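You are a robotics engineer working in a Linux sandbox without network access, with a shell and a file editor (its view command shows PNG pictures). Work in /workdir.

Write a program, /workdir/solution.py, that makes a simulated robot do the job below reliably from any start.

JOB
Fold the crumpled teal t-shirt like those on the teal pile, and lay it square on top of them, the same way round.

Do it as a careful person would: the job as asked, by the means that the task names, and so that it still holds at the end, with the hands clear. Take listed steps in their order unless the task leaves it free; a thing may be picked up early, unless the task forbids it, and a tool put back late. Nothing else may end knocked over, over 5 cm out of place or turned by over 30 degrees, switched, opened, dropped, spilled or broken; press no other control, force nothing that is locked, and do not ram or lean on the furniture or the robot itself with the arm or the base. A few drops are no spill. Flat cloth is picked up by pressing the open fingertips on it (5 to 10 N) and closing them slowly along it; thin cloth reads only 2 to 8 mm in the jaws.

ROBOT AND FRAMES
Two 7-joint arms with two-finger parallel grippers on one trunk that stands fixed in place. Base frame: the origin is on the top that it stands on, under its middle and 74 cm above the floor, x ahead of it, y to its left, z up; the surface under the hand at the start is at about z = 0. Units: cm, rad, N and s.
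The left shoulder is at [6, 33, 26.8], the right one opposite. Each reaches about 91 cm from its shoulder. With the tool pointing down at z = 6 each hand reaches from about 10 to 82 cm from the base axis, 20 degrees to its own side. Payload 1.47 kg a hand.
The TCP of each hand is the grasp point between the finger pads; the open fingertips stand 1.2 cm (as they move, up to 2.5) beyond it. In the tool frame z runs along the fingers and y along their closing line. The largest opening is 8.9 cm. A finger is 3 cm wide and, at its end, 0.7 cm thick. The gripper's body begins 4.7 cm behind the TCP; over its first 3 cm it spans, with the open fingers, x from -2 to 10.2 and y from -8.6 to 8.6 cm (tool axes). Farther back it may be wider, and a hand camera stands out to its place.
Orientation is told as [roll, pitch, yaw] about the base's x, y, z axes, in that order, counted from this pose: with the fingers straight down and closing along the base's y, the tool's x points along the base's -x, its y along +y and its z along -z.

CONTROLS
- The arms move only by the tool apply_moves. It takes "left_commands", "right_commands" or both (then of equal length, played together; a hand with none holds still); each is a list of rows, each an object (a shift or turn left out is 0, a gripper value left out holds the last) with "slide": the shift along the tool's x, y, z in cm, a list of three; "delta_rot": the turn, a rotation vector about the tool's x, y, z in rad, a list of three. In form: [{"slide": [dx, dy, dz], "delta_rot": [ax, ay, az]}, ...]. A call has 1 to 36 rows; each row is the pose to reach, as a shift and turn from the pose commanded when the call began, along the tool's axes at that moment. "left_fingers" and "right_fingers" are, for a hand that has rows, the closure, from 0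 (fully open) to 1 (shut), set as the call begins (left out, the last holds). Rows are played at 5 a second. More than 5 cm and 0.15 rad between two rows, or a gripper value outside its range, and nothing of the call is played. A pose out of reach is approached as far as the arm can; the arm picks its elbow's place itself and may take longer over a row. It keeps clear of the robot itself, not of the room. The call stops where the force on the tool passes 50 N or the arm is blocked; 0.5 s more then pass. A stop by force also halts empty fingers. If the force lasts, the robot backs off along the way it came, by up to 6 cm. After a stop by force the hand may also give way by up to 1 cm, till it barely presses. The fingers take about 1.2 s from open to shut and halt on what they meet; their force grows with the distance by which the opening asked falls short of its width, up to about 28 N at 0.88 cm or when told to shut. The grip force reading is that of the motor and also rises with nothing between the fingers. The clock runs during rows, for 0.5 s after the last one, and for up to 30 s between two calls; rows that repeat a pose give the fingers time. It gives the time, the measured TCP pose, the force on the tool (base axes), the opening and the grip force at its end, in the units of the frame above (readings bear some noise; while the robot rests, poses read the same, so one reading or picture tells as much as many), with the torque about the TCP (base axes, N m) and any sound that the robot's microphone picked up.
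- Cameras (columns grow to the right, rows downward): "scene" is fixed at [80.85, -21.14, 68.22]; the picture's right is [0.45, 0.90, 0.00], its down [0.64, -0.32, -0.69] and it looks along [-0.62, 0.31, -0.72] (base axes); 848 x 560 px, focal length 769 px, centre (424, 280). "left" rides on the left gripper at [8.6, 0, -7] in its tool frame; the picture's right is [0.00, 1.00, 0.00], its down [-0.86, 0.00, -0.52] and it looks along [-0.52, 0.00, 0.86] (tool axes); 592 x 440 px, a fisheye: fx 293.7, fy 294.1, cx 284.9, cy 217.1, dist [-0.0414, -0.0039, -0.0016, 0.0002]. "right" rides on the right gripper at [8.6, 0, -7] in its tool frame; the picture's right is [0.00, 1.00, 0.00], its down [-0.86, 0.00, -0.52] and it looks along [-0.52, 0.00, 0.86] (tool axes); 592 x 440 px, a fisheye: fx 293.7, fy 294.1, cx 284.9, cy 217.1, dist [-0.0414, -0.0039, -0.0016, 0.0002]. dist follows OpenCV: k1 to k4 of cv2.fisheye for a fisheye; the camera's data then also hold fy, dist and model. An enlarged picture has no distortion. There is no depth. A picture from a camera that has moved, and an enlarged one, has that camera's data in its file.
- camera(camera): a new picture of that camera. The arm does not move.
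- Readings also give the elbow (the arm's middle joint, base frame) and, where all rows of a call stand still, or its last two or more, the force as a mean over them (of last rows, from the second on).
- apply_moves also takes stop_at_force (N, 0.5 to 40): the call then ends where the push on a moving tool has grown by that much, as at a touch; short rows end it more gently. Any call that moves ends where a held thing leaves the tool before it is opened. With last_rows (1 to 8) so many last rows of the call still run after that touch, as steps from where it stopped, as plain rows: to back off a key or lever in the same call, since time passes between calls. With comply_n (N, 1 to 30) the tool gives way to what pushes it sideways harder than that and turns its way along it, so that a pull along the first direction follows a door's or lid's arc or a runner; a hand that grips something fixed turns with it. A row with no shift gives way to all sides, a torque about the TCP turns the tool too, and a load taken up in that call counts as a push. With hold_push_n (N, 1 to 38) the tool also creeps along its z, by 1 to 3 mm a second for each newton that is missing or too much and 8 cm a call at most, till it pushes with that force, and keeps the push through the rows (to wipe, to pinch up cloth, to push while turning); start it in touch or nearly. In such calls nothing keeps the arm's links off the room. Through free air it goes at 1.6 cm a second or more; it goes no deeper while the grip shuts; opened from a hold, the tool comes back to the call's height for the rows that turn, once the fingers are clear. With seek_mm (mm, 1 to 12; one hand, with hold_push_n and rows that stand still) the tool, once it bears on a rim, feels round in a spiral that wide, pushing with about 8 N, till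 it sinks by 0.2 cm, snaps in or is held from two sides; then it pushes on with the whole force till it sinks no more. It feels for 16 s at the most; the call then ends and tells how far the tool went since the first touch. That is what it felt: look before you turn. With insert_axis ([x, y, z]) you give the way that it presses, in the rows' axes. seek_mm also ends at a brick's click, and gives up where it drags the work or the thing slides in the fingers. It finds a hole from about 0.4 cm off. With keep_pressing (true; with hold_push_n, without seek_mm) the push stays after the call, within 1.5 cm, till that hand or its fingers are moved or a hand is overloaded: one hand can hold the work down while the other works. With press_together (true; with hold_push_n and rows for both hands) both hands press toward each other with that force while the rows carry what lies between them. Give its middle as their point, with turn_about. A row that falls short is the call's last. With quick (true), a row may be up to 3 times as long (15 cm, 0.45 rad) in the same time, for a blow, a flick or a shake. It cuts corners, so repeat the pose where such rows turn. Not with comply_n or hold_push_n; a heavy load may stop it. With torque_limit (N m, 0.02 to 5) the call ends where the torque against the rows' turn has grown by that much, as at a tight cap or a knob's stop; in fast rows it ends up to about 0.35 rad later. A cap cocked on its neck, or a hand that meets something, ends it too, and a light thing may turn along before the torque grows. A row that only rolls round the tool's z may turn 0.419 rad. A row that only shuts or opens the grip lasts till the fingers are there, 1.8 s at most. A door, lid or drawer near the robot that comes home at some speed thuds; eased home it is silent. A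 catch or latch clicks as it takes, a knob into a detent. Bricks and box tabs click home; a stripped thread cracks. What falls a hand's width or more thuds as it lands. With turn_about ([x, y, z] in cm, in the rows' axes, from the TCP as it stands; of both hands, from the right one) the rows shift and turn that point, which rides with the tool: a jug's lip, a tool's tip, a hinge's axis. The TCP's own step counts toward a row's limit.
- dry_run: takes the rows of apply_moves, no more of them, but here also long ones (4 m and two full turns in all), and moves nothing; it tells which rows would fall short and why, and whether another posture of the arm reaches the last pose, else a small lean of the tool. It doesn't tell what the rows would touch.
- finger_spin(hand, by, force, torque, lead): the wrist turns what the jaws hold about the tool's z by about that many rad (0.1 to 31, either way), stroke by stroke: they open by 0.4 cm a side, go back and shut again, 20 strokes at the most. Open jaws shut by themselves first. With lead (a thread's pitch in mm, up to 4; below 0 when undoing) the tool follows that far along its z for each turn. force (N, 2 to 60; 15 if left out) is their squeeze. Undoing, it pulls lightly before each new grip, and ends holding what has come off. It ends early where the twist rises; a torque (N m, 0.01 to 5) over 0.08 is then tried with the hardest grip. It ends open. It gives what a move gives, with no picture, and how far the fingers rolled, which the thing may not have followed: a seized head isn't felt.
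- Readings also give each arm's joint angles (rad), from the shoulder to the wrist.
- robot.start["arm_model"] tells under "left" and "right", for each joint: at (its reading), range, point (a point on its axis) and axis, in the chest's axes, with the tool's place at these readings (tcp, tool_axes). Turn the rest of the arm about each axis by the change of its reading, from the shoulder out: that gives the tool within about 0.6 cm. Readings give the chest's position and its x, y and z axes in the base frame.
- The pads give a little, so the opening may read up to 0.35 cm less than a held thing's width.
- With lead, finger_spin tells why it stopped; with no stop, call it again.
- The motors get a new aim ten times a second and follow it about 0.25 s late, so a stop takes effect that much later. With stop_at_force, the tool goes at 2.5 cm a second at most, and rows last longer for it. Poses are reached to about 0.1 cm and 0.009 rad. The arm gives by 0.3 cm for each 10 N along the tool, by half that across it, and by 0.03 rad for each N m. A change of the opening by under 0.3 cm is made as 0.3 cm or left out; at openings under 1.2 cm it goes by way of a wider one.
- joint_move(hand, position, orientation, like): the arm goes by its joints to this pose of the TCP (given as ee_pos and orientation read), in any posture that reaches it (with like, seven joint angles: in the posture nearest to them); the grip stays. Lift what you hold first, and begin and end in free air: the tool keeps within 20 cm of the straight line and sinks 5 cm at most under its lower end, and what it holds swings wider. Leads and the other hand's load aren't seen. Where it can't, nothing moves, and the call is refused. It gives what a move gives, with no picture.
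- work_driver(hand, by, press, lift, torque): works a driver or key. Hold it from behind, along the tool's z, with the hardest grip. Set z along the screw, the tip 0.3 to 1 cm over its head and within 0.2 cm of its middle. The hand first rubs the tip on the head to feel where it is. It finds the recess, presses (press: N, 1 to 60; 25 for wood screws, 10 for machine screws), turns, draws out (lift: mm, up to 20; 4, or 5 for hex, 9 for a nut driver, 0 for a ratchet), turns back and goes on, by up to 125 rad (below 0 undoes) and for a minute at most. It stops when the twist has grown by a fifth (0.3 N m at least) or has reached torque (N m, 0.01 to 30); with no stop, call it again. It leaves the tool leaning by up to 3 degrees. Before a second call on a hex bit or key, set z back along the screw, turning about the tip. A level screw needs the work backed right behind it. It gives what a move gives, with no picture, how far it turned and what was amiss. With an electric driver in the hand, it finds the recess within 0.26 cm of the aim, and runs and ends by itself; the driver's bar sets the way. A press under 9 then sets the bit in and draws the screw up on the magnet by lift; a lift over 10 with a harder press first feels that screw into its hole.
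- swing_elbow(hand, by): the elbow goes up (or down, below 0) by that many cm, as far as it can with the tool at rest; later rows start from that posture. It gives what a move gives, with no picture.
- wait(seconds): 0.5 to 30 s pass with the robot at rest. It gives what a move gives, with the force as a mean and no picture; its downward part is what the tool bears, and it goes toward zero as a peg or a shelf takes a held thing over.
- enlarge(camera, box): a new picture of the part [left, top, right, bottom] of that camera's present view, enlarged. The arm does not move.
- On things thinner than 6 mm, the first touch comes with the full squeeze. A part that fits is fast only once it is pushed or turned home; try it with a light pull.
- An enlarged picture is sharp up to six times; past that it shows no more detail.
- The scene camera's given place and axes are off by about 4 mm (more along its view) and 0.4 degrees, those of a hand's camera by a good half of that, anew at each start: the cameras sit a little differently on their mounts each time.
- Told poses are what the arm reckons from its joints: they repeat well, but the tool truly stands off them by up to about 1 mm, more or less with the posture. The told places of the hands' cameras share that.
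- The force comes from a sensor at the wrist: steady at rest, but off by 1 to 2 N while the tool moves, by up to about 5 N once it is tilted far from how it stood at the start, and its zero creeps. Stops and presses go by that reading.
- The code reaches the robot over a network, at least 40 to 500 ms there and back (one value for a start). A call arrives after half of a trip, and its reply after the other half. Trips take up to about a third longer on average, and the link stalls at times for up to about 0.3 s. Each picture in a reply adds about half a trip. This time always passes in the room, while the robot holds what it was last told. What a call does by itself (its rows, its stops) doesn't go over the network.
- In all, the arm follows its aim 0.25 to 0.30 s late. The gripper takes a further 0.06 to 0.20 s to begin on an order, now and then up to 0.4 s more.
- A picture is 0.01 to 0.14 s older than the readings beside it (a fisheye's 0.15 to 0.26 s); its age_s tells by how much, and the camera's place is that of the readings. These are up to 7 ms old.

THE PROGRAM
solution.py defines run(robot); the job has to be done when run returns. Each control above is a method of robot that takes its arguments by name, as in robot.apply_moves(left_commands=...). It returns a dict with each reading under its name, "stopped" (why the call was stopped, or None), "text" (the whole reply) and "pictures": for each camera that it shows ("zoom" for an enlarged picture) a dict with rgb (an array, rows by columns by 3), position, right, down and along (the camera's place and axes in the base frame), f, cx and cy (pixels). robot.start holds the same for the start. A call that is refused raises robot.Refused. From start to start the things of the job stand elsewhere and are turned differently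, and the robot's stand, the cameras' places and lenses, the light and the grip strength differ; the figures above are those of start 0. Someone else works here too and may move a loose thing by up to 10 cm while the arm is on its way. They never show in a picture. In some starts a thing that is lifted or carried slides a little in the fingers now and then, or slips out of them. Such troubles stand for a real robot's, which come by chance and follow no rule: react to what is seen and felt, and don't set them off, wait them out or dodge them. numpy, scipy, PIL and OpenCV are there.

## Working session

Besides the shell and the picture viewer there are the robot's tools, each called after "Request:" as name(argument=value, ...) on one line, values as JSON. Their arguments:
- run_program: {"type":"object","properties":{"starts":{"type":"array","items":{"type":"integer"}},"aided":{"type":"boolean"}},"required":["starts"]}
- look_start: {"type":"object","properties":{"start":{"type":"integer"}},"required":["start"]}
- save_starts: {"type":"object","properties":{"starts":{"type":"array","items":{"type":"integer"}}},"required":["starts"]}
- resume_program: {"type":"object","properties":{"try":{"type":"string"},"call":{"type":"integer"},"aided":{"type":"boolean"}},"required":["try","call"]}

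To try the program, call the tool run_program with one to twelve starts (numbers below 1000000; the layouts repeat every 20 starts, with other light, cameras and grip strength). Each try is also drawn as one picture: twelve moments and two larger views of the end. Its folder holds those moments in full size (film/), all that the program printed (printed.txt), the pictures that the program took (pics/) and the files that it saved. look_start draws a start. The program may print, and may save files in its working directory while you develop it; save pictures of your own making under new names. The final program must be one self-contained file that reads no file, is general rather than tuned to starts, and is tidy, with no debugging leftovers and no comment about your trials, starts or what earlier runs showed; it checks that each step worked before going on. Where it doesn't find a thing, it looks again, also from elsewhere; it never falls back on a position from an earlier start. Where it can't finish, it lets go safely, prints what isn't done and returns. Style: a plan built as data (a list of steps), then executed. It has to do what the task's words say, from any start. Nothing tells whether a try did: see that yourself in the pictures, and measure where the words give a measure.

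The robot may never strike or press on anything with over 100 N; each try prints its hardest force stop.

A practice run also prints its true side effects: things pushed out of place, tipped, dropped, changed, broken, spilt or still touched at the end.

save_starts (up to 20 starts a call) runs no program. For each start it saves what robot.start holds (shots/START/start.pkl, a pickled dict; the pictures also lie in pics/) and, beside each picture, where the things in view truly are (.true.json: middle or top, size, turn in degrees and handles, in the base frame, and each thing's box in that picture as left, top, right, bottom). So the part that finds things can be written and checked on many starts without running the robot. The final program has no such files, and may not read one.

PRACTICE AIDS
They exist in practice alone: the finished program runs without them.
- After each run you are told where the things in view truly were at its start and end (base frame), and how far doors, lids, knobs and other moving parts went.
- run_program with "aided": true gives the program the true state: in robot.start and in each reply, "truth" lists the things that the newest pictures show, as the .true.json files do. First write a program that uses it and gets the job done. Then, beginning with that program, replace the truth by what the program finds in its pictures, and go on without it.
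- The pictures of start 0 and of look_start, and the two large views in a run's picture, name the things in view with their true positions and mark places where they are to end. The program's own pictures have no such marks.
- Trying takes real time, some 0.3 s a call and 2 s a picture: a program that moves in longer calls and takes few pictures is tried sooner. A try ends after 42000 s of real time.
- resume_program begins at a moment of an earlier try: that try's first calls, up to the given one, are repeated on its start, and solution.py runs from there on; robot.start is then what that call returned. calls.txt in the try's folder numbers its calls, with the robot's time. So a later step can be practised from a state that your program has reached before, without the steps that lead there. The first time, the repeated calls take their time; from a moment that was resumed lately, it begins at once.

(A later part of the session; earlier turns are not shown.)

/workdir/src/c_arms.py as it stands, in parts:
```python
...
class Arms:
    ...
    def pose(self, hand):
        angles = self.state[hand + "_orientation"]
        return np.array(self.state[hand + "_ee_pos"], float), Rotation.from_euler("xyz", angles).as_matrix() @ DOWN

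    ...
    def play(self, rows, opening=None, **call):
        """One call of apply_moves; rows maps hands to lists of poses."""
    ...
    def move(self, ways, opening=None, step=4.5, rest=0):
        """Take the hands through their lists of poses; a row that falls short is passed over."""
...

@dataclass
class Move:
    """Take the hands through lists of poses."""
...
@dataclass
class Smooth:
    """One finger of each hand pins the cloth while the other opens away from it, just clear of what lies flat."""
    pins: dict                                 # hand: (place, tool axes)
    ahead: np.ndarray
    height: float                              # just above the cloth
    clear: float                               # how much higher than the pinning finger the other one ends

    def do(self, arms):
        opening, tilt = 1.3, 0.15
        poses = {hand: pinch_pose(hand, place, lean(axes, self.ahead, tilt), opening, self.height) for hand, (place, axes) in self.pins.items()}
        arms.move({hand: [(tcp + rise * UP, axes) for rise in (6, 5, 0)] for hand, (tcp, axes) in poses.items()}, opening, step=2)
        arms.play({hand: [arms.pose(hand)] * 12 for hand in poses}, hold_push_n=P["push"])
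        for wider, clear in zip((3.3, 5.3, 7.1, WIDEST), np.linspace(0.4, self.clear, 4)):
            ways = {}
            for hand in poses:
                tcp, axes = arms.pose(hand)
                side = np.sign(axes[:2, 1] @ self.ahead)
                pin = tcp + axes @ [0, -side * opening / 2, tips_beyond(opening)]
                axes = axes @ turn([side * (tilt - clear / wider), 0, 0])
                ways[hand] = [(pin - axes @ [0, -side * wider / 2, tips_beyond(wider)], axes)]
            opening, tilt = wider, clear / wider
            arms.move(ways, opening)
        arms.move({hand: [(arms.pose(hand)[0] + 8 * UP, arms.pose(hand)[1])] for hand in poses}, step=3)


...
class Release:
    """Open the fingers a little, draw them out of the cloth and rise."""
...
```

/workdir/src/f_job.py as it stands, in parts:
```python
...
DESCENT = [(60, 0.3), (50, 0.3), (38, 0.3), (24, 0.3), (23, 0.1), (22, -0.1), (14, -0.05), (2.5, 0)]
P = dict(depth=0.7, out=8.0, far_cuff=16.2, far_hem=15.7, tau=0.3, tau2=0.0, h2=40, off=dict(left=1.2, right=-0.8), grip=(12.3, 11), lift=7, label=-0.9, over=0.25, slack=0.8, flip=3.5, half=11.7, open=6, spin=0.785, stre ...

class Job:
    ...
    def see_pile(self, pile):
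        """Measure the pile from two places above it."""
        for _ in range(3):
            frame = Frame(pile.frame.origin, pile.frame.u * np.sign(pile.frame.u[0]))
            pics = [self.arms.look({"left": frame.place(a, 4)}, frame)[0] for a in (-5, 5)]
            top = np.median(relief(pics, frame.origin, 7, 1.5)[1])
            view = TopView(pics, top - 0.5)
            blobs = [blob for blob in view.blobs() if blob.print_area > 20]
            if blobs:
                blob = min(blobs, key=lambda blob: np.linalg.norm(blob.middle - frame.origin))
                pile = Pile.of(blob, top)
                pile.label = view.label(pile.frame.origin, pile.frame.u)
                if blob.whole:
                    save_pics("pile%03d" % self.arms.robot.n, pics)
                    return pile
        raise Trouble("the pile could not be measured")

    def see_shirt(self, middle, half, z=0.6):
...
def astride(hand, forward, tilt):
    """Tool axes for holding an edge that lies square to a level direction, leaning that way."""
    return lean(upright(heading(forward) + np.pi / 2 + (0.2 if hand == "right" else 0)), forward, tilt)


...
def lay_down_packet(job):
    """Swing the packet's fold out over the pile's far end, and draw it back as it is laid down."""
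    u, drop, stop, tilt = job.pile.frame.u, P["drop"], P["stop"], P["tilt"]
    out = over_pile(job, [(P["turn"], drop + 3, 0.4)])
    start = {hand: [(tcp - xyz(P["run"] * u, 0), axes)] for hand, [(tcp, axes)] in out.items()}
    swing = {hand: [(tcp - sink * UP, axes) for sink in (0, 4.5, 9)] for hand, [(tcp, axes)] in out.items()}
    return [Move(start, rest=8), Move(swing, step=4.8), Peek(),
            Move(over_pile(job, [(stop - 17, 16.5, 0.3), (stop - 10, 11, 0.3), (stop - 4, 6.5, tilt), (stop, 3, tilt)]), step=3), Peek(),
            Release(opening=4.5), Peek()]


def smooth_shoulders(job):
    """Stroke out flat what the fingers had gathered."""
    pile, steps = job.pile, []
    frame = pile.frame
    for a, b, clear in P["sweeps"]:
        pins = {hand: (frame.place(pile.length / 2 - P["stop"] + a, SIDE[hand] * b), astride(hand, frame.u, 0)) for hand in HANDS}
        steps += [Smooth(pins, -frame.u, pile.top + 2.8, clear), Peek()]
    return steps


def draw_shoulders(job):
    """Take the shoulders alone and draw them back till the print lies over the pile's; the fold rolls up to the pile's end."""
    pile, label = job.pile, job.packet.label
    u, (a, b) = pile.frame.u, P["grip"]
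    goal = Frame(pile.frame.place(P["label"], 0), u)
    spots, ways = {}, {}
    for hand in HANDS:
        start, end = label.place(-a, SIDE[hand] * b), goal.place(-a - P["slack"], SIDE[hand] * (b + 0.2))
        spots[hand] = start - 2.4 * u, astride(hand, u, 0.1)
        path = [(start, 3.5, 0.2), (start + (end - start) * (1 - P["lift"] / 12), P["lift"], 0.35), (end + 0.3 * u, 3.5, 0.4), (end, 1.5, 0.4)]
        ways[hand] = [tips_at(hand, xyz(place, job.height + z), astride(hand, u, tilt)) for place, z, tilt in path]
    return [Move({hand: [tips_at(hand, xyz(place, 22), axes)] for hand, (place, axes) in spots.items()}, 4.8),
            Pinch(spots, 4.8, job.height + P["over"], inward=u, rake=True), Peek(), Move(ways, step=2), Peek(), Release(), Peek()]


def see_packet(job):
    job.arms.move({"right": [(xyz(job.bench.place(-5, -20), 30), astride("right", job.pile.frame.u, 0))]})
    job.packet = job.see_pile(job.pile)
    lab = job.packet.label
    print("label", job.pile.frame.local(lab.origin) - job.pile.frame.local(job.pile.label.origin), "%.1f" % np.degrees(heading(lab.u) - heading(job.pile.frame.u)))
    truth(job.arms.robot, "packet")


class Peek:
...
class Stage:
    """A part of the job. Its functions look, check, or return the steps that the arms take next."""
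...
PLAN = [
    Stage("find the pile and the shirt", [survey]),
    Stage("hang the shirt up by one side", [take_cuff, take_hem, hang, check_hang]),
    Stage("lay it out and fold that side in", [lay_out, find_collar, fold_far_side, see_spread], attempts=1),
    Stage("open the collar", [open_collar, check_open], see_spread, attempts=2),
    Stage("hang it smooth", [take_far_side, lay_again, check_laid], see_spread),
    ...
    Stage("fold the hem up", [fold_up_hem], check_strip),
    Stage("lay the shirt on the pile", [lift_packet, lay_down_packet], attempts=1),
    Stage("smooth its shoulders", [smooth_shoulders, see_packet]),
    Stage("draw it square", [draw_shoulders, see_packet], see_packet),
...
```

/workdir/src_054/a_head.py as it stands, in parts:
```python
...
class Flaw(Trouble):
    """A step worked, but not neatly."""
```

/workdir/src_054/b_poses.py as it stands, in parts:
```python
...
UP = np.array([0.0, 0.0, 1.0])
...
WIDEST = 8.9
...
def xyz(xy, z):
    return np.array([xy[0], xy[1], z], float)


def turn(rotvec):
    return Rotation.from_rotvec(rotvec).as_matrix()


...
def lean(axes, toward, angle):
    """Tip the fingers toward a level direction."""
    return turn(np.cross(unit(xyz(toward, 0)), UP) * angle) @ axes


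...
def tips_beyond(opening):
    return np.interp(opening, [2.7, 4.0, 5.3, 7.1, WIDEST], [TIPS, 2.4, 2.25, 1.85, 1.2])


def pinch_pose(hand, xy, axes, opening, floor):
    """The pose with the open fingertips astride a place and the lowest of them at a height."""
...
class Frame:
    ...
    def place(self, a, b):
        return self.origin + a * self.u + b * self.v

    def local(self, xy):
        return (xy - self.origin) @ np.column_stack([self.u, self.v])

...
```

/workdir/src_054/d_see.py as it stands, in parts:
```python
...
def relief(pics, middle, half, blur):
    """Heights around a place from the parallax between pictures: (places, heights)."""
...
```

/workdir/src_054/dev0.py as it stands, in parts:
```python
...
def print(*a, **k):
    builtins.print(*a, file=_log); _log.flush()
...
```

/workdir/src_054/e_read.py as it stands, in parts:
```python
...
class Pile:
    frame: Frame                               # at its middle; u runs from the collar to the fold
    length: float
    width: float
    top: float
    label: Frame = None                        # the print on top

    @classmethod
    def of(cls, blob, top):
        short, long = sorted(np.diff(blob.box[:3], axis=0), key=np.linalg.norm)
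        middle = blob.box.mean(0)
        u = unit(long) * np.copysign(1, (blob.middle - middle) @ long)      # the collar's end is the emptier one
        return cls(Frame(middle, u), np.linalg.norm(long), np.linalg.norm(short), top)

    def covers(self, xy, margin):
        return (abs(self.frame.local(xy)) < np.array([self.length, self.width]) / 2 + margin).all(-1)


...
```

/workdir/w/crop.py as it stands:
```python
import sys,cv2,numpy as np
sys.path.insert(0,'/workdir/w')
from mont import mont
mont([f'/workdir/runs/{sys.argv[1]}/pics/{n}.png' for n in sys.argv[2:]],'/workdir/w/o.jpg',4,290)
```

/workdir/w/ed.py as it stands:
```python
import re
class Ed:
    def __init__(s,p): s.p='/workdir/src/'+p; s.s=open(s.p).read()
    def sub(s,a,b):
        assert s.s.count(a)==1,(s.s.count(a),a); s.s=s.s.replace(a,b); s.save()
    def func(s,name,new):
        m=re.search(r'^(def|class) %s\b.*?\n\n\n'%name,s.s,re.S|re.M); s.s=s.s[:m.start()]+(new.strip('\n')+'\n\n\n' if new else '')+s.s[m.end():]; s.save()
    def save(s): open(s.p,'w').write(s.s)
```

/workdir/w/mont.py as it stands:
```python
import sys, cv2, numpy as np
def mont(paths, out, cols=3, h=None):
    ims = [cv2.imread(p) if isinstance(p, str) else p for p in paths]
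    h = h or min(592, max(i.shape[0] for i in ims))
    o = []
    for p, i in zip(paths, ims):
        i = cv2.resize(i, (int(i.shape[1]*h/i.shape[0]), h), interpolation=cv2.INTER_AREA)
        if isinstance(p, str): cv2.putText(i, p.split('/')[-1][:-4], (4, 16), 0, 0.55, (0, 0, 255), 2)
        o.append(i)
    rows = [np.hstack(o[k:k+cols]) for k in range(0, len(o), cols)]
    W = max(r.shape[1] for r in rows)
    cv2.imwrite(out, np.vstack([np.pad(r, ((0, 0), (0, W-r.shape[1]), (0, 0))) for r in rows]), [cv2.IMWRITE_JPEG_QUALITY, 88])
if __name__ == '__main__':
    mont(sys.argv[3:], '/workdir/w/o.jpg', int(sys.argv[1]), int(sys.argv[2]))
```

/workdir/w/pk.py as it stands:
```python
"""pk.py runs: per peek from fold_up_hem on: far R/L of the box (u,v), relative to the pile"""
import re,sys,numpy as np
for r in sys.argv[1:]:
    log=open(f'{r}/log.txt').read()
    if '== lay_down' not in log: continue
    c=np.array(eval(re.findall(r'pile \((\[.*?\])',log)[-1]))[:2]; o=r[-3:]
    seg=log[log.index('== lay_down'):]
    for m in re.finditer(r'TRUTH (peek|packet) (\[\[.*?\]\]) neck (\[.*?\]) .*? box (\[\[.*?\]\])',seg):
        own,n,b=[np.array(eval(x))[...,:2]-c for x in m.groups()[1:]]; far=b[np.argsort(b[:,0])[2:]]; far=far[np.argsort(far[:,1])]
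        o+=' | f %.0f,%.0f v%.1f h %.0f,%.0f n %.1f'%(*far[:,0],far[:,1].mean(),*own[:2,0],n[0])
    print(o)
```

```bash
cd /workdir; python3 w/pk.py runs/055*; sed -n '/== see_packet/,$p' runs/055_start219/log.txt | sed -E 's/ j[-0-9.,]+ e[-0-9.,]+//g; s/ open.*box/ box/' | cut -c1-250 | grep -v "38.0 o\|TRUTH  "; python3 w/crop.py 055_start219 $(ls runs/055_start219/pics/*.png | tail -8 | xargs -n1 basename | sed 's/.png//')
```

```text
219 | f 22,25 v-1.9 h 14,16 n 19.7 | f 18,19 v-0.6 h -11,-10 n -5.3 | f 18,19 v-0.6 h -13,-12 n -6.8 | f 17,19 v-0.5 h -13,-12 n -10.3 | f 16,18 v-0.4 h -13,-12 n -12.6 | f 16,18 v-0.4 h -13,-12 n -12.6 | f 16,18 v-0.4 h -13,-12 n -12.6 | f 16,17 v-0.3 h -13,-12 n -14.7 | f 16,17 v-0.3 h -13,-12 n -14.7 | f 16,17 v-0.3 h -13,-12 n -14.7
== see_packet
#25 t=285 apply 31.0,60.0,14.1 o0.01,0.00,1.57 F0.7,-0.6,0.4 w8.88 g0 | 38.5,6.0,30.0 o0.00,-0.00,1.77 F-0.6,0.8,0.7 w8.83 g0
label [-1.21  0.68] -10.4
   TRUTH packet [[29.0, 42.5, 4.7], [30.1, 56.4, 4.4], [43.8, 47.9, 4.4], [39.8, 54.9, 7.0]] neck [29.4, 53.4, 4.1] box [[28.0, 61.3, 4.0], [26.2, 39.1, 4.4], [58.5, 36.8, 5.5], [60.4, 62.2, 6.6]] [44.4, 49.8, 5.3]
== draw_shoulders
#30 t=295 apply 28.8,63.7,24.5 o-0.10,-0.00,1.57 F0.3,-0.4,0.2 w4.77 g0 | 24.6,41.2,24.3 o-0.27,-0.33,1.80 F0.0,1.1,-0.4 w4.83 g0
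#31 t=297 apply 28.9,63.7,11.7 o-0.10,0.01,1.57 F0.5,-0.6,0.4 w4.77 g0 | 25.1,41.4,11.8 o-0.10,-0.27,1.77 F-0.2,1.1,0.1 w4.83 g0
#32 t=300 apply 28.8,63.7,6.8 o-0.10,-0.00,1.58 F0.5,-0.8,0.9 w4.77 g0 | 25.0,41.4,7.1 o-0.10,-0.28,1.77 F0.0,1.2,0.6 w4.83 g0
#33 t=302 apply 31.3,63.7,6.8 o-0.10,0.00,1.57 F0.0,-0.2,0.5 w0.19 g25 | 27.3,41.4,7.0 o-0.10,-0.28,1.77 F-1.4,1.4,2.5 w0.29 g26
   TRUTH peek [[29.4, 42.2, 4.3], [30.2, 56.5, 4.6], [43.8, 47.9, 4.4], [39.8, 54.9, 6.9]] neck [29.4, 53.4, 4.1] box [[26.8, 59.5, 6.3], [29.8, 35.9, 4.1], [58.5, 36.8, 5.5], [60.4, 62.2, 6.7]] [44.4, 49.8, 5.3]
#35 t=306 apply 29.1,62.5,12.7 o-0.35,-0.00,1.57 F0.9,-0.4,0.3 w0.19 g26 | 27.2,39.7,11.8 o-0.44,-0.10,1.76 F-0.1,1.2,-1.3 w0.29 g26 left hand out of reach, approached as far as the arm can: row 5 (row 5: the arm would meet the other arm; short by 0.
#36 t=309 apply 27.5,61.1,7.8 o-0.40,0.00,1.57 F0.8,-0.6,0.1 w0.19 g26 | 27.4,38.5,7.7 o-0.45,-0.03,1.75 F-0.2,1.2,-0.7 w0.29 g26
   TRUTH peek [[29.1, 42.0, 4.3], [30.0, 56.4, 4.6], [43.6, 47.8, 4.4], [38.2, 53.5, 7.1]] neck [27.3, 50.1, 4.1] box [[25.4, 57.5, 5.0], [28.6, 35.4, 6.8], [58.5, 36.9, 5.5], [59.1, 62.3, 7.0]] [43.9, 49.2, 5.5]
#38 t=311 apply 27.5,61.2,7.9 o-0.40,0.00,1.57 F0.6,-0.6,0.2 w3.07 g0 | 27.4,38.5,7.7 o-0.45,-0.03,1.75 F-0.4,1.0,-0.7 w3.07 g0
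#39 t=313 apply 27.0,61.2,9.2 o-0.40,0.00,1.57 F0.6,-0.5,0.4 w3.07 g0 | 25.7,38.0,11.6 o-0.45,-0.03,1.75 F-0.1,1.0,-0.3 w3.07 g0 left hand out of reach, approached as far as the arm can: row 1 (row 1: the arm would meet the other arm; short by 2.9 cm
#40 t=316 apply 25.9,61.2,19.6 o-0.40,0.00,1.57 F0.5,-0.6,0.5 w3.07 g0 | 25.7,38.2,19.3 o-0.45,-0.03,1.75 F-0.3,1.0,-0.7 w3.07 g0
   TRUTH peek [[29.0, 42.1, 4.4], [30.1, 56.4, 4.5], [43.6, 47.8, 4.4], [38.4, 53.6, 7.2]] neck [27.3, 50.1, 4.1] box [[26.4, 58.7, 5.1], [29.1, 35.3, 5.2], [58.5, 36.9, 5.5], [59.2, 62.3, 6.8]] [43.9, 49.3, 5.4]
== see_packet
#42 t=320 apply 25.8,61.2,19.5 o-0.40,0.00,1.57 F0.6,-0.4,0.2 w3.07 g0 | 38.5,6.2,30.2 o-0.00,0.00,1.77 F-0.4,1.2,0.6 w3.07 g0
#43 t=322 apply 37.4,59.7,38.1 o-0.01,0.35,1.57 F0.3,-0.8,0.7 w8.88 g0 | 38.5,6.2,30.2 o-0.00,0.00,1.77 F-0.5,1.4,0.5 w3.07 g0
#45 t=324 joint 37.4,59.7,32.0 o0.00,-0.01,1.57 F0.4,-0.6,0.3 w8.88 g0 | 38.5,6.1,30.2 o-0.00,0.00,1.77 F-0.5,1.3,0.5 w3.07 g0
label [-2.17 -0.58] -3.7
   TRUTH packet [[29.0, 42.1, 4.4], [30.1, 56.4, 4.5], [43.6, 47.8, 4.4], [38.4, 53.6, 7.2]] neck [27.3, 50.1, 4.1] box [[26.4, 58.7, 5.1], [29.1, 35.3, 5.2], [58.5, 36.9, 5.5], [59.2, 62.3, 6.8]] [43.9, 49.3, 5.4]
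end Pile(frame=Frame(origin=array([42.64, 49.29]), u=array([1.  , 0.02])), length=34.54971474744707, width=28.026096601253368, top=7.4, label=Frame(origin=array([40.63, 49.42]), u=array([ 1.  , -0.06])))
```

View /workdir/w/o.jpg

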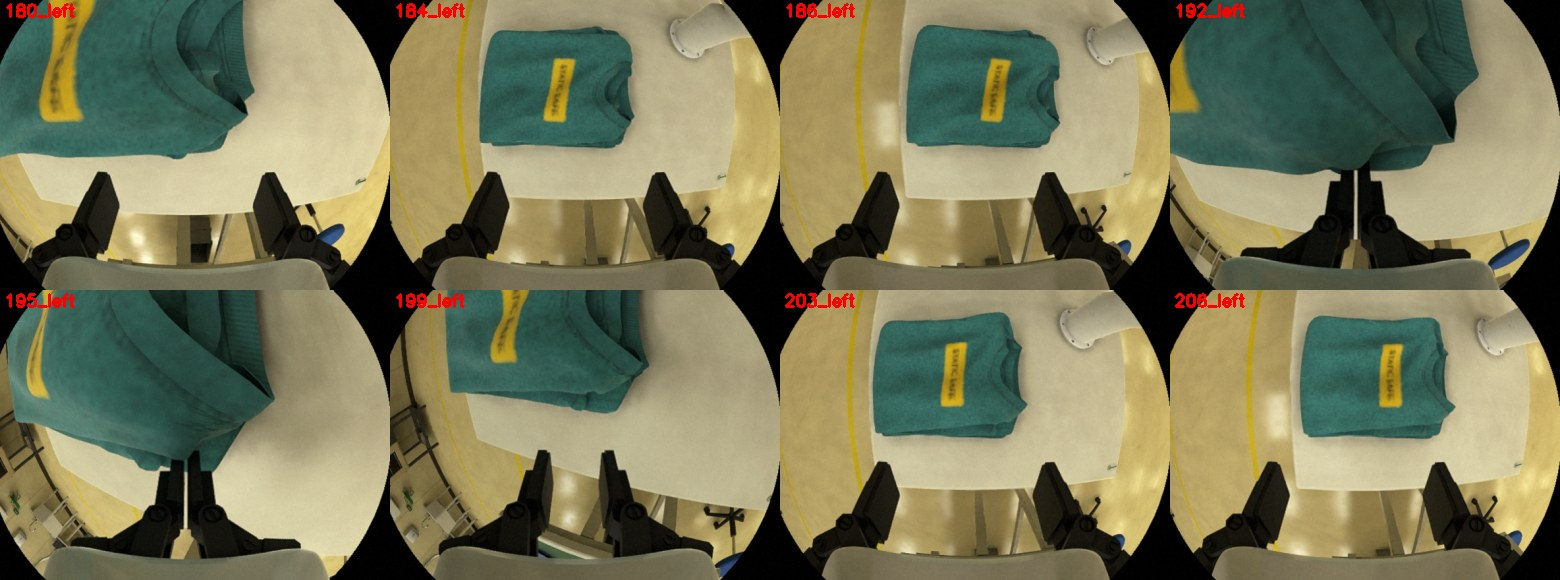

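```bash
cd /workdir/w && cat > x.py <<'E'
from ed import Ed
e=Ed('f_job.py')
e.sub('''path = [(start, 3.5, 0.2), (start + (end - start) * (1 - P["lift"] / 12), P["lift"], 0.35), (end + 0.3 * u, 3.5, 0.4), (end, 1.5, 0.4)]''',
'''path = [(start, 4, 0.1)] + [(end + P["ahead"] * h ** 2 * u, h, 0.1 + h / 90) for h in np.linspace(P["lift"], 1.3, 4)]''')
e.sub('lift=7,','lift=18, ahead=0.022,')
e.sub('grip=(12.3, 11)','grip=(12.0, 10.5)')
E
python3 x.py; cd ..; cat > w/v.py <<'E'
def vary():
    P["push"] = 4
def resume2(job):
    PLAN[:] = [Stage("x", [lay_down_packet, see_packet], attempts=1)] + PLAN[11:]; job.height = 3.9; P["scene"] = False; P["stop"] = 24.5
E
sh mk.sh; for s in 200 203 212 208; do grep -B1 "== lay_down" runs/054_start$s/log.txt | head -1 | cut -c1-12; done
cat > w/tail.sh <<'E'
r=$1; python3 w/pk.py runs/$r; python3 w/tr.py "" runs/$r | head -1; sed -n '/== see_packet/,$p' runs/$r/log.txt | sed -E 's/ j[-0-9.,]+ e[-0-9.,]+//g; s/ open.*box/ box/; s/ o[-0-9.,]+//g' | cut -c1-230 | grep -v "38.[01] F\|TRUTH  \|joint\|30.[012] F\|^end"; python3 w/crop.py $r $(ls runs/$r/pics/*.png | tail -7 | xargs -n1 basename | sed 's/.png//' | sed -n '1p;3p;4p;6p')
E
```

```text
#117 t=182 a
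#117 t=192 a
#122 t=201 a
#117 t=190 a
```

Request:
resume_program(try="054_start200", call=117, aided=true)

```text
start 200: the program ran to its end; ended at 234 s after 32 calls; force stops 0; side effects: none; picture: runs/056_start200/film.png
truly, at the start (base frame, cm): teal t-shirt middle [47.2, 4.0, 2.0], its own corners (two of the hem, then the upper outer ends) [[60.3, 6.1, 0.2], [56.1, 9.0, 0.2], [55.6, 5.8, 0.5], [50.9, 10.1, 6.8]], the middle of its top edge [44.0, -20.5, 0.8], 26% lying open; folded teal t-shirt middle [47.0, 45.0, 2.9], turned 91.0 degrees; folded teal t-shirt middle [46.4, 45.7, 0.9], turned 89.0 degrees
truly, at the end (base frame, cm): teal t-shirt middle [49.4, 45.2, 5.3], its own corners (two of the hem, then the upper outer ends) [[35.8, 36.5, 4.3], [38.4, 52.8, 4.5], [46.1, 44.5, 5.7], [42.4, 48.6, 4.9]], the middle of its top edge [31.9, 45.7, 4.1], 30% lying open; folded teal t-shirt middle [47.0, 45.0, 2.9], turned 91.0 degrees; folded teal t-shirt middle [46.4, 45.7, 0.9], turned 89.0 degrees
```

```bash
cd /workdir; sh w/tail.sh 056_start200
```

```text
200 | f 25,26 v-0.2 h 16,18 n 20.1 | f 20,20 v0.1 h -9,-8 n -4.7 | f 20,20 v0.5 h -12,-9 n -12.4 | f 20,20 v0.5 h -12,-9 n -12.4 | f 20,20 v0.1 h -11,-8 n -10.4 | f 18,18 v0.3 h -11,-9 n -14.8 | f 18,18 v0.3 h -11,-9 n -15.1 | f 18,18 v0.3 h -11,-9 n -15.1
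== see_packet
label [3.01 0.74] 3.0
   TRUTH packet [[35.3, 36.4, 4.5], [38.2, 52.7, 4.7], [50.6, 44.6, 5.7], [47.5, 49.1, 5.2]] neck [34.6, 46.1, 4.1] box [[35.2, 58.3, 6.2], [36.3, 30.8, 5.4], [66.9, 30.9, 5.5], [66.5, 60.1, 4.7]] [52.1, 45.4, 5.3]
== draw_shoulders
#17 t=212 apply 35.7,55.6,24.4 F0.0,0.1,-0.1 w4.84 g0 | 36.6,34.0,24.4 F0.1,0.2,-0.4 w4.81 g0
#18 t=213 apply 35.6,55.6,11.8 F0.0,-0.1,-0.2 w4.84 g0 | 36.8,34.1,11.9 F0.1,0.2,-0.1 w4.81 g0
#19 t=216 apply 35.7,55.6,6.8 F-0.5,-1.1,3.8 w4.89 g1 | 36.8,34.4,7.1 F0.0,-0.4,2.7 w4.81 g0
#20 t=218 apply 38.2,55.9,7.0 F-5.5,-2.0,17.0 w0.75 g20 | 39.1,34.5,7.4 F-2.0,1.2,5.7 w0.47 g28
   TRUTH peek [[35.6, 36.4, 4.9], [38.5, 53.1, 4.3], [50.6, 44.6, 5.7], [47.5, 49.1, 5.2]] neck [36.6, 46.3, 4.1] box [[37.9, 58.8, 4.3], [36.7, 31.5, 4.1], [66.9, 30.9, 5.5], [67.3, 59.4, 4.6]] [52.2, 45.4, 5.2]
#22 t=223 apply 33.3,55.4,7.5 F0.9,-0.4,2.3 w0.65 g16 | 33.6,33.9,7.2 F0.9,0.4,1.2 w0.44 g28
   TRUTH peek [[35.6, 36.4, 4.2], [38.3, 52.8, 4.4], [46.1, 44.5, 5.7], [42.4, 48.6, 4.9]] neck [32.2, 45.8, 4.1] box [[33.3, 58.2, 4.3], [33.4, 30.8, 5.3], [65.1, 30.7, 5.1], [64.8, 59.9, 5.5]] [49.3, 45.2, 5.3]
#24 t=225 apply 33.3,55.4,7.3 F0.0,0.0,0.2 w3.12 g0 | 33.5,33.9,7.0 F0.1,0.2,0.1 w3.04 g0
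#25 t=226 apply 32.8,55.4,19.4 F0.0,0.1,-0.1 w3.12 g0 | 33.0,33.5,18.9 F0.3,0.3,-0.2 w3.04 g0
   TRUTH peek [[35.8, 36.5, 4.3], [38.4, 52.8, 4.5], [46.1, 44.5, 5.7], [42.4, 48.6, 4.9]] neck [31.9, 45.7, 4.1] box [[31.3, 56.8, 6.6], [31.6, 30.5, 5.0], [65.2, 30.8, 5.0], [64.8, 59.9, 5.4]] [49.4, 45.2, 5.3]
== see_packet
label [-1.52  0.42] 2.6
   TRUTH packet [[35.8, 36.5, 4.3], [38.4, 52.8, 4.5], [46.1, 44.5, 5.7], [42.4, 48.6, 4.9]] neck [31.9, 45.7, 4.1] box [[31.3, 56.8, 6.6], [31.6, 30.5, 5.0], [65.2, 30.8, 5.0], [64.8, 59.9, 5.4]] [49.4, 45.2, 5.3]Traceback (most recent call last):
  File "/workdir/w/tr.py", line 11, in <module>
    seg=log[log.index('== fold_up_hem'):log.index('== lay_down')]; ws=[x for x in re.findall(r' w([\d.]+) g\d+.*?\| .*? w([\d.]+) g',seg) if float(x[0])<2 and float(x[1])<2]
            ~~~~~~~~~^^^^^^^^^^^^^^^^^^
ValueError: substring not found
```

View /workdir/w/o.jpg

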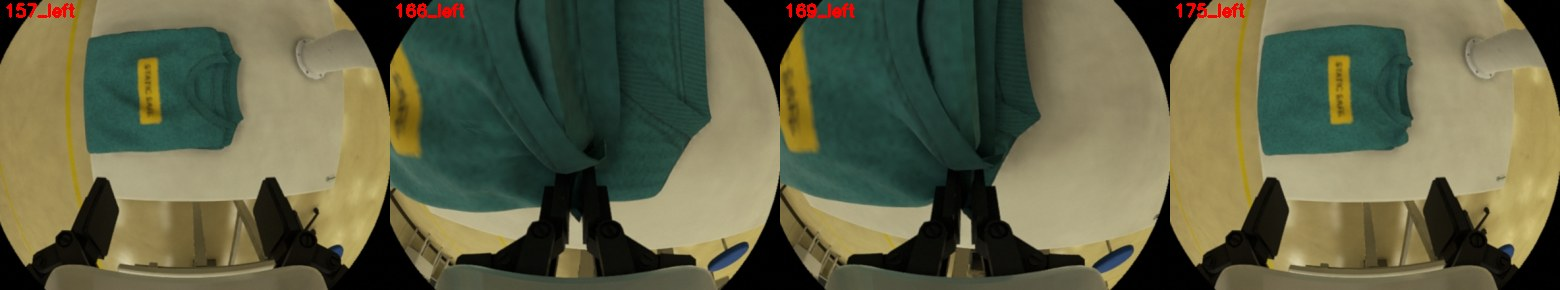

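```bash
cd /workdir; ls runs/056_start200 runs/056_start200/film; python3 - <<'E'
import cv2,sys
sys.path.insert(0,'w')
from mont import mont
r='runs/056_start200/'
ims=[cv2.resize(cv2.imread(r+f'pics/{n}_left.png')[20:260,110:400],None,fx=2,fy=2,interpolation=cv2.INTER_CUBIC) for n in (157,175)]
ims.append(cv2.imread(r+'pics/172_left.png'))
mont([cv2.convertScaleAbs(i,alpha=1.5) for i in ims],'w/o.jpg',3,420)
E
```

```text
runs/056_start200:
calls.txt
film
film.png
log.txt
pics
pile016.pkl
pile032.pkl
printed.txt
solution.py

runs/056_start200/film:
00_0s.png
01_18s.png
02_30s.png
03_56s.png
04_73s.png
05_85s.png
06_106s.png
07_122s.png
08_145s.png
09_175s.png
10_198s.png
11_234s.png
```

View /workdir/w/o.jpg

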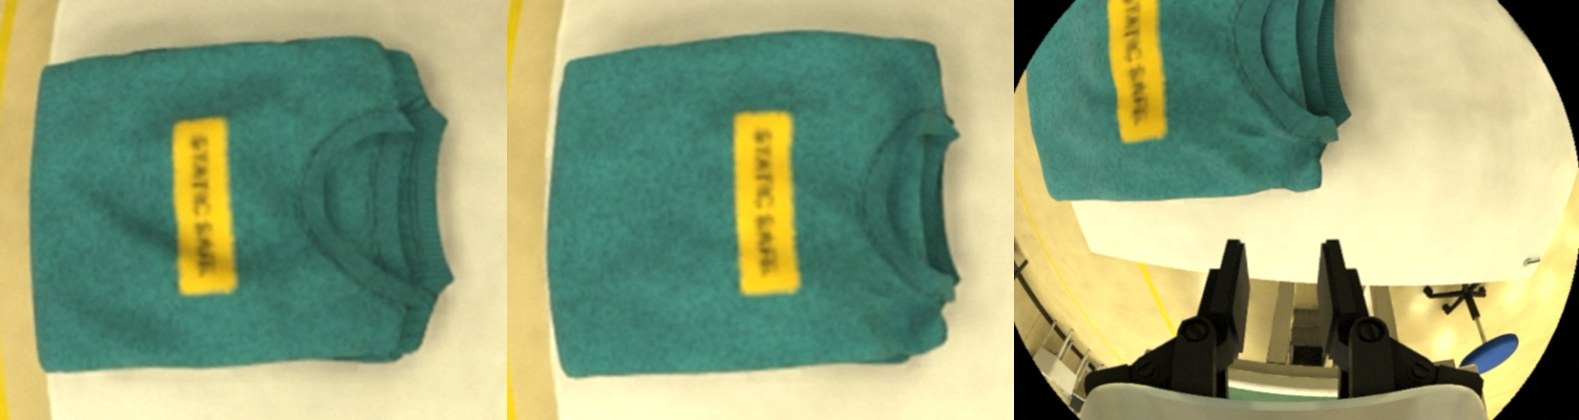

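```bash
cd /workdir/w && cat > x.py <<'E'
from ed import Ed
e=Ed('f_job.py')
e.sub('''h, 0.1 + h / 90) for h in np.linspace(P["lift"], 1.3, 4)]''','''h, P["tilt2"]) for h in np.linspace(P["lift"], P["let"], 4)]''')
e.sub('lift=18,','lift=18, let=4, tilt2=0.3,')
e.sub('grip=(12.0, 10.5)','grip=(12.4, 12)')
e.sub('Move(ways, step=2), Peek(), Release(), Peek()]','Move(ways, step=2), Peek(), Release(opening=5.5), Peek()]')
E
python3 x.py; cd ..; sh mk.sh
cat > w/z3.py <<'E'
import cv2,sys,glob
sys.path.insert(0,'/workdir/w')
from mont import mont
f=sorted(glob.glob(f'/workdir/runs/{sys.argv[1]}/pics/*_left.png'))
ims=[cv2.imread(x)[:330,60:540] for x in f[-5:-2]]+[cv2.resize(cv2.imread(f[-2])[20:260,110:400],None,fx=2,fy=2,interpolation=cv2.INTER_CUBIC)]
mont([cv2.convertScaleAbs(i,alpha=1.4) for i in ims],'/workdir/w/o.jpg',4,280)
E
cat > w/tail.sh <<'E'
r=$1; python3 w/pk.py runs/$r; sed -n '/== see_packet/,$p' runs/$r/log.txt | sed -E 's/ j[-0-9.,]+ e[-0-9.,]+//g; s/ open.*box/ box/; s/ o[-0-9.,]+//g; s/TRUTH packet.*neck/neck/' | cut -c1-200 | grep -v "38.[01] F\|TRUTH \|joint\|30.[012] F\|^end\|==\|24.[345] F"; python3 w/z3.py $r
E
```

```text
(no output)
```

Request:
resume_program(try="054_start200", call=117, aided=true)

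```text
start 200: the program ran to its end; ended at 239 s after 34 calls; force stops 0; side effects: none; picture: runs/057_start200/film.png
truly, at the start (base frame, cm): teal t-shirt middle [47.2, 4.0, 2.0], its own corners (two of the hem, then the upper outer ends) [[60.3, 6.1, 0.2], [56.1, 9.0, 0.2], [55.6, 5.8, 0.5], [50.9, 10.1, 6.8]], the middle of its top edge [44.0, -20.5, 0.8], 26% lying open; folded teal t-shirt middle [47.0, 45.0, 2.9], turned 91.0 degrees; folded teal t-shirt middle [46.4, 45.7, 0.9], turned 89.0 degrees
truly, at the end (base frame, cm): teal t-shirt middle [50.2, 45.1, 5.4], its own corners (two of the hem, then the upper outer ends) [[35.5, 36.0, 4.4], [38.4, 52.8, 4.7], [48.9, 44.7, 6.2], [43.5, 47.4, 5.0]], the middle of its top edge [31.0, 45.7, 4.1], 31% lying open; folded teal t-shirt middle [47.0, 44.9, 2.9], turned 91.0 degrees; folded teal t-shirt middle [46.4, 45.7, 0.9], turned 89.0 degrees
```

```bash
cd /workdir; sh w/tail.sh 057_start200
```

```text
200 | f 25,26 v-0.1 h 16,18 n 20.1 | f 20,20 v0.2 h -9,-8 n -4.7 | f 20,20 v0.6 h -12,-9 n -12.4 | f 20,20 v0.6 h -12,-9 n -12.4 | f 20,20 v0.6 h -12,-9 n -11.5 | f 18,18 v0.3 h -12,-9 n -15.9 | f 18,18 v0.3 h -12,-9 n -16.0 | f 18,18 v0.3 h -12,-9 n -16.0
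label [3.02 0.67] 3.0
   neck [34.6, 46.1, 4.1] box [[35.2, 58.3, 6.2], [36.3, 30.8, 5.4], [66.9, 30.9, 5.5], [66.5, 60.1, 4.7]] [52.1, 45.4, 5.3]
#18 t=213 apply 35.1,57.1,11.8 F-0.1,0.0,-0.1 w4.84 g0 | 36.3,32.8,12.0 F0.4,0.1,-0.2 w4.81 g0
#19 t=216 apply 35.2,57.0,6.8 F0.0,-0.6,2.0 w4.89 g0 | 36.6,32.8,6.9 F0.0,-0.3,3.2 w4.81 g0
#20 t=218 apply 37.5,57.3,7.0 F-5.4,-2.0,12.9 w0.39 g28 | 38.7,33.0,7.2 F-2.4,0.4,6.4 w0.29 g28
#22 t=222 apply 32.9,56.9,10.0 F0.2,0.0,-0.1 w0.36 g28 | 33.0,32.6,9.7 F0.6,0.6,-0.1 w0.23 g28
#24 t=225 apply 32.9,56.9,9.9 F0.1,0.0,0.1 w5.51 g0 | 33.1,32.6,9.7 F0.4,0.2,-0.4 w5.43 g0
#25 t=227 apply 31.8,56.9,21.8 F0.0,0.3,-0.2 w5.51 g0 | 31.8,32.7,21.4 F0.3,0.3,-0.4 w5.43 g0
label [-0.46  0.43] 0.8
   neck [31.0, 45.7, 4.1] box [[31.5, 57.5, 6.9], [33.0, 30.1, 5.1], [65.3, 30.6, 6.0], [65.4, 59.8, 5.2]] [50.2, 45.1, 5.4]
```

View /workdir/w/o.jpg

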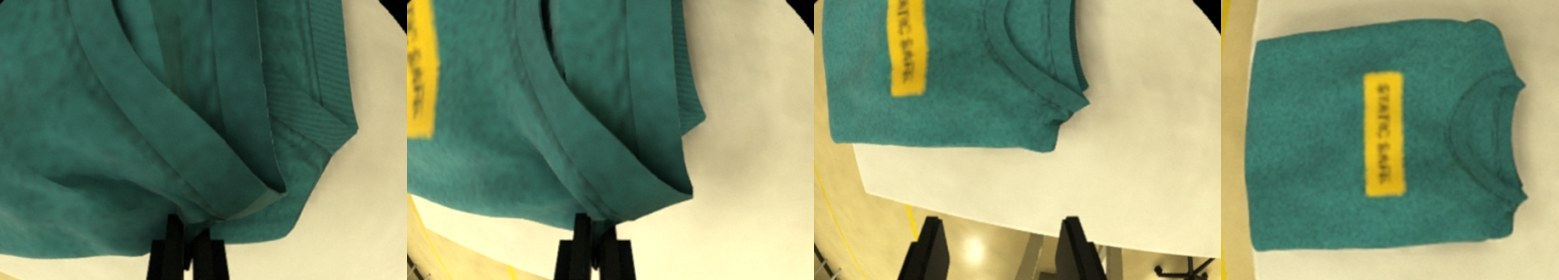

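```bash
cd /workdir/w && cat > x.py <<'E'
from ed import Ed
e=Ed('f_job.py')
e.func('smooth_shoulders','''
def smooth_shoulders(job):
    """Stroke the shoulders out if they still lie rolled onto the chest."""
    if not job.packet.rolled(job.height):
        return []
    label, u = job.packet.label, job.pile.frame.u
    return [Smooth("left", xyz(label.place(a, b), job.height + 2.4), astride("left", u, 0), -u) for a, b in P["sweeps"][min(job.attempt, 1)]]


def check_smooth(job):
    if job.packet.rolled(job.height):
        see_packet(job)
        if job.packet.rolled(job.height):
            raise Flaw("the collar stands up")
''')
e.sub('sweeps=[(5.5, 11, 0.4), (0, 10, 0.1)]','sweeps=[[(-3, -8), (-3, 8), (-7, -8), (-7, 8)], [(-5, -10), (-5, 0), (-5, 10)]]')
e.sub('''[lift_packet, lay_down_packet], attempts=1),
    Stage("smooth its shoulders", [smooth_shoulders, see_packet]),''','''[lift_packet, lay_down_packet, see_packet], attempts=1),
    Stage("smooth its shoulders", [smooth_shoulders, check_smooth], see_packet),''')
e.sub('''                if blob.whole:
''','''                if blob.whole:
                    xy, heights = relief(pics, pile.label.place(-11, 0), 10, 0.8)
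                    pile.collar = np.percentile(heights[(abs(pile.label.local(xy) - (-11, 0)) < (2.5, 8)).all(-1)], 80)
                    print("collar height %.1f top %.1f" % (pile.collar, top))
''')
e.sub('Release(opening=4.5), Peek()]','Release(opening=6), Peek()]')
e.sub('spots[hand] = start - 2.4 * u, astride(hand, u, 0.1)','spots[hand] = start - 2.4 * u, astride(hand, u, 0.15)')
e=Ed('e_read.py')
e.sub('''    label: Frame = None                        # the print on top
''','''    label: Frame = None                        # the print on top
    collar: float = None                       # its height
''')
e.sub('''    def covers(self''','''    def rolled(self, floor):
        return self.collar > floor + 4

    def covers(self''')
e=Ed('c_arms.py')
a=e.s.index('class Smooth:'); b=e.s.index('@dataclass\nclass Slide')
e.s=e.s[:a]+'''class Smooth:
    """One finger pins the cloth while the other opens away from it, just clear of what lies flat."""
    hand: str
    point: np.ndarray                          # just above the cloth
    axes: np.ndarray
    ahead: np.ndarray

    def do(self, arms):
        hand, opening, tilt = self.hand, 1.3, 0.15
        tcp, axes = pinch_pose(hand, self.point[:2], lean(self.axes, self.ahead, tilt), opening, self.point[2])
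        arms.move({hand: [(tcp + rise * UP, axes) for rise in (12, 0)]}, opening, step=3)
        arms.play({hand: [arms.pose(hand)] * 12}, hold_push_n=4)
        side = np.sign(axes[:2, 1] @ self.ahead)
        for wider in (3.3, 5.3, 7.1, WIDEST):
            tcp, axes = arms.pose(hand)
            pin = tcp + axes @ [0, -side * opening / 2, tips_beyond(opening)]
            axes = axes @ turn([side * (tilt - 0.4 / wider), 0, 0])
            opening, tilt = wider, 0.4 / wider
            arms.move({hand: [(pin - axes @ [0, -side * opening / 2, tips_beyond(opening)], axes)]}, opening)
        arms.move({hand: [(arms.pose(hand)[0] + 10 * UP, axes)]}, step=3)


'''+e.s[b:]; e.save()
E
python3 x.py; cd ..; cat > w/v.py <<'E'
def vary():
    pass
def resume2(job):
    PLAN[:] = [Stage("x", [lay_down_packet, see_packet], attempts=1)] + PLAN[10:]; job.height = 3.9; P["tilt"] = 0.45
E
sh mk.sh
```

```text
(no output)
```

Request:
resume_program(try="054_start219", call=123, aided=true)

```text
start 219: the program ran to its end; ended at 495 s after 117 calls; force stops 0; side effects: none; picture: runs/058_start219/film.png
truly, at the start (base frame, cm): teal t-shirt middle [41.6, 6.7, 2.0], its own corners (two of the hem, then the upper outer ends) [[54.1, 11.0, 0.2], [49.4, 13.2, 0.2], [49.5, 9.9, 0.5], [44.1, 13.3, 6.8]], the middle of its top edge [42.7, -18.1, 0.8], 26% lying open; folded teal t-shirt middle [42.0, 49.9, 2.9], turned 91.0 degrees; folded teal t-shirt middle [41.4, 50.7, 0.9], turned 89.0 degrees
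truly, at the end (base frame, cm): teal t-shirt middle [48.4, 51.8, 5.4], its own corners (two of the hem, then the upper outer ends) [[35.5, 42.9, 4.5], [33.9, 57.2, 4.6], [47.9, 49.7, 4.4], [43.6, 56.3, 6.4]], the middle of its top edge [32.7, 53.9, 4.1], 25% lying open; folded teal t-shirt middle [45.5, 51.6, 2.9], turned 96.0 degrees; folded teal t-shirt middle [44.5, 51.6, 0.9], turned 93.0 degrees
draw it square: the fingers did not catch the cloth
draw it square: the fingers did not catch the cloth
Gave up: the fingers did not catch the cloth. Not done: draw it square.
```

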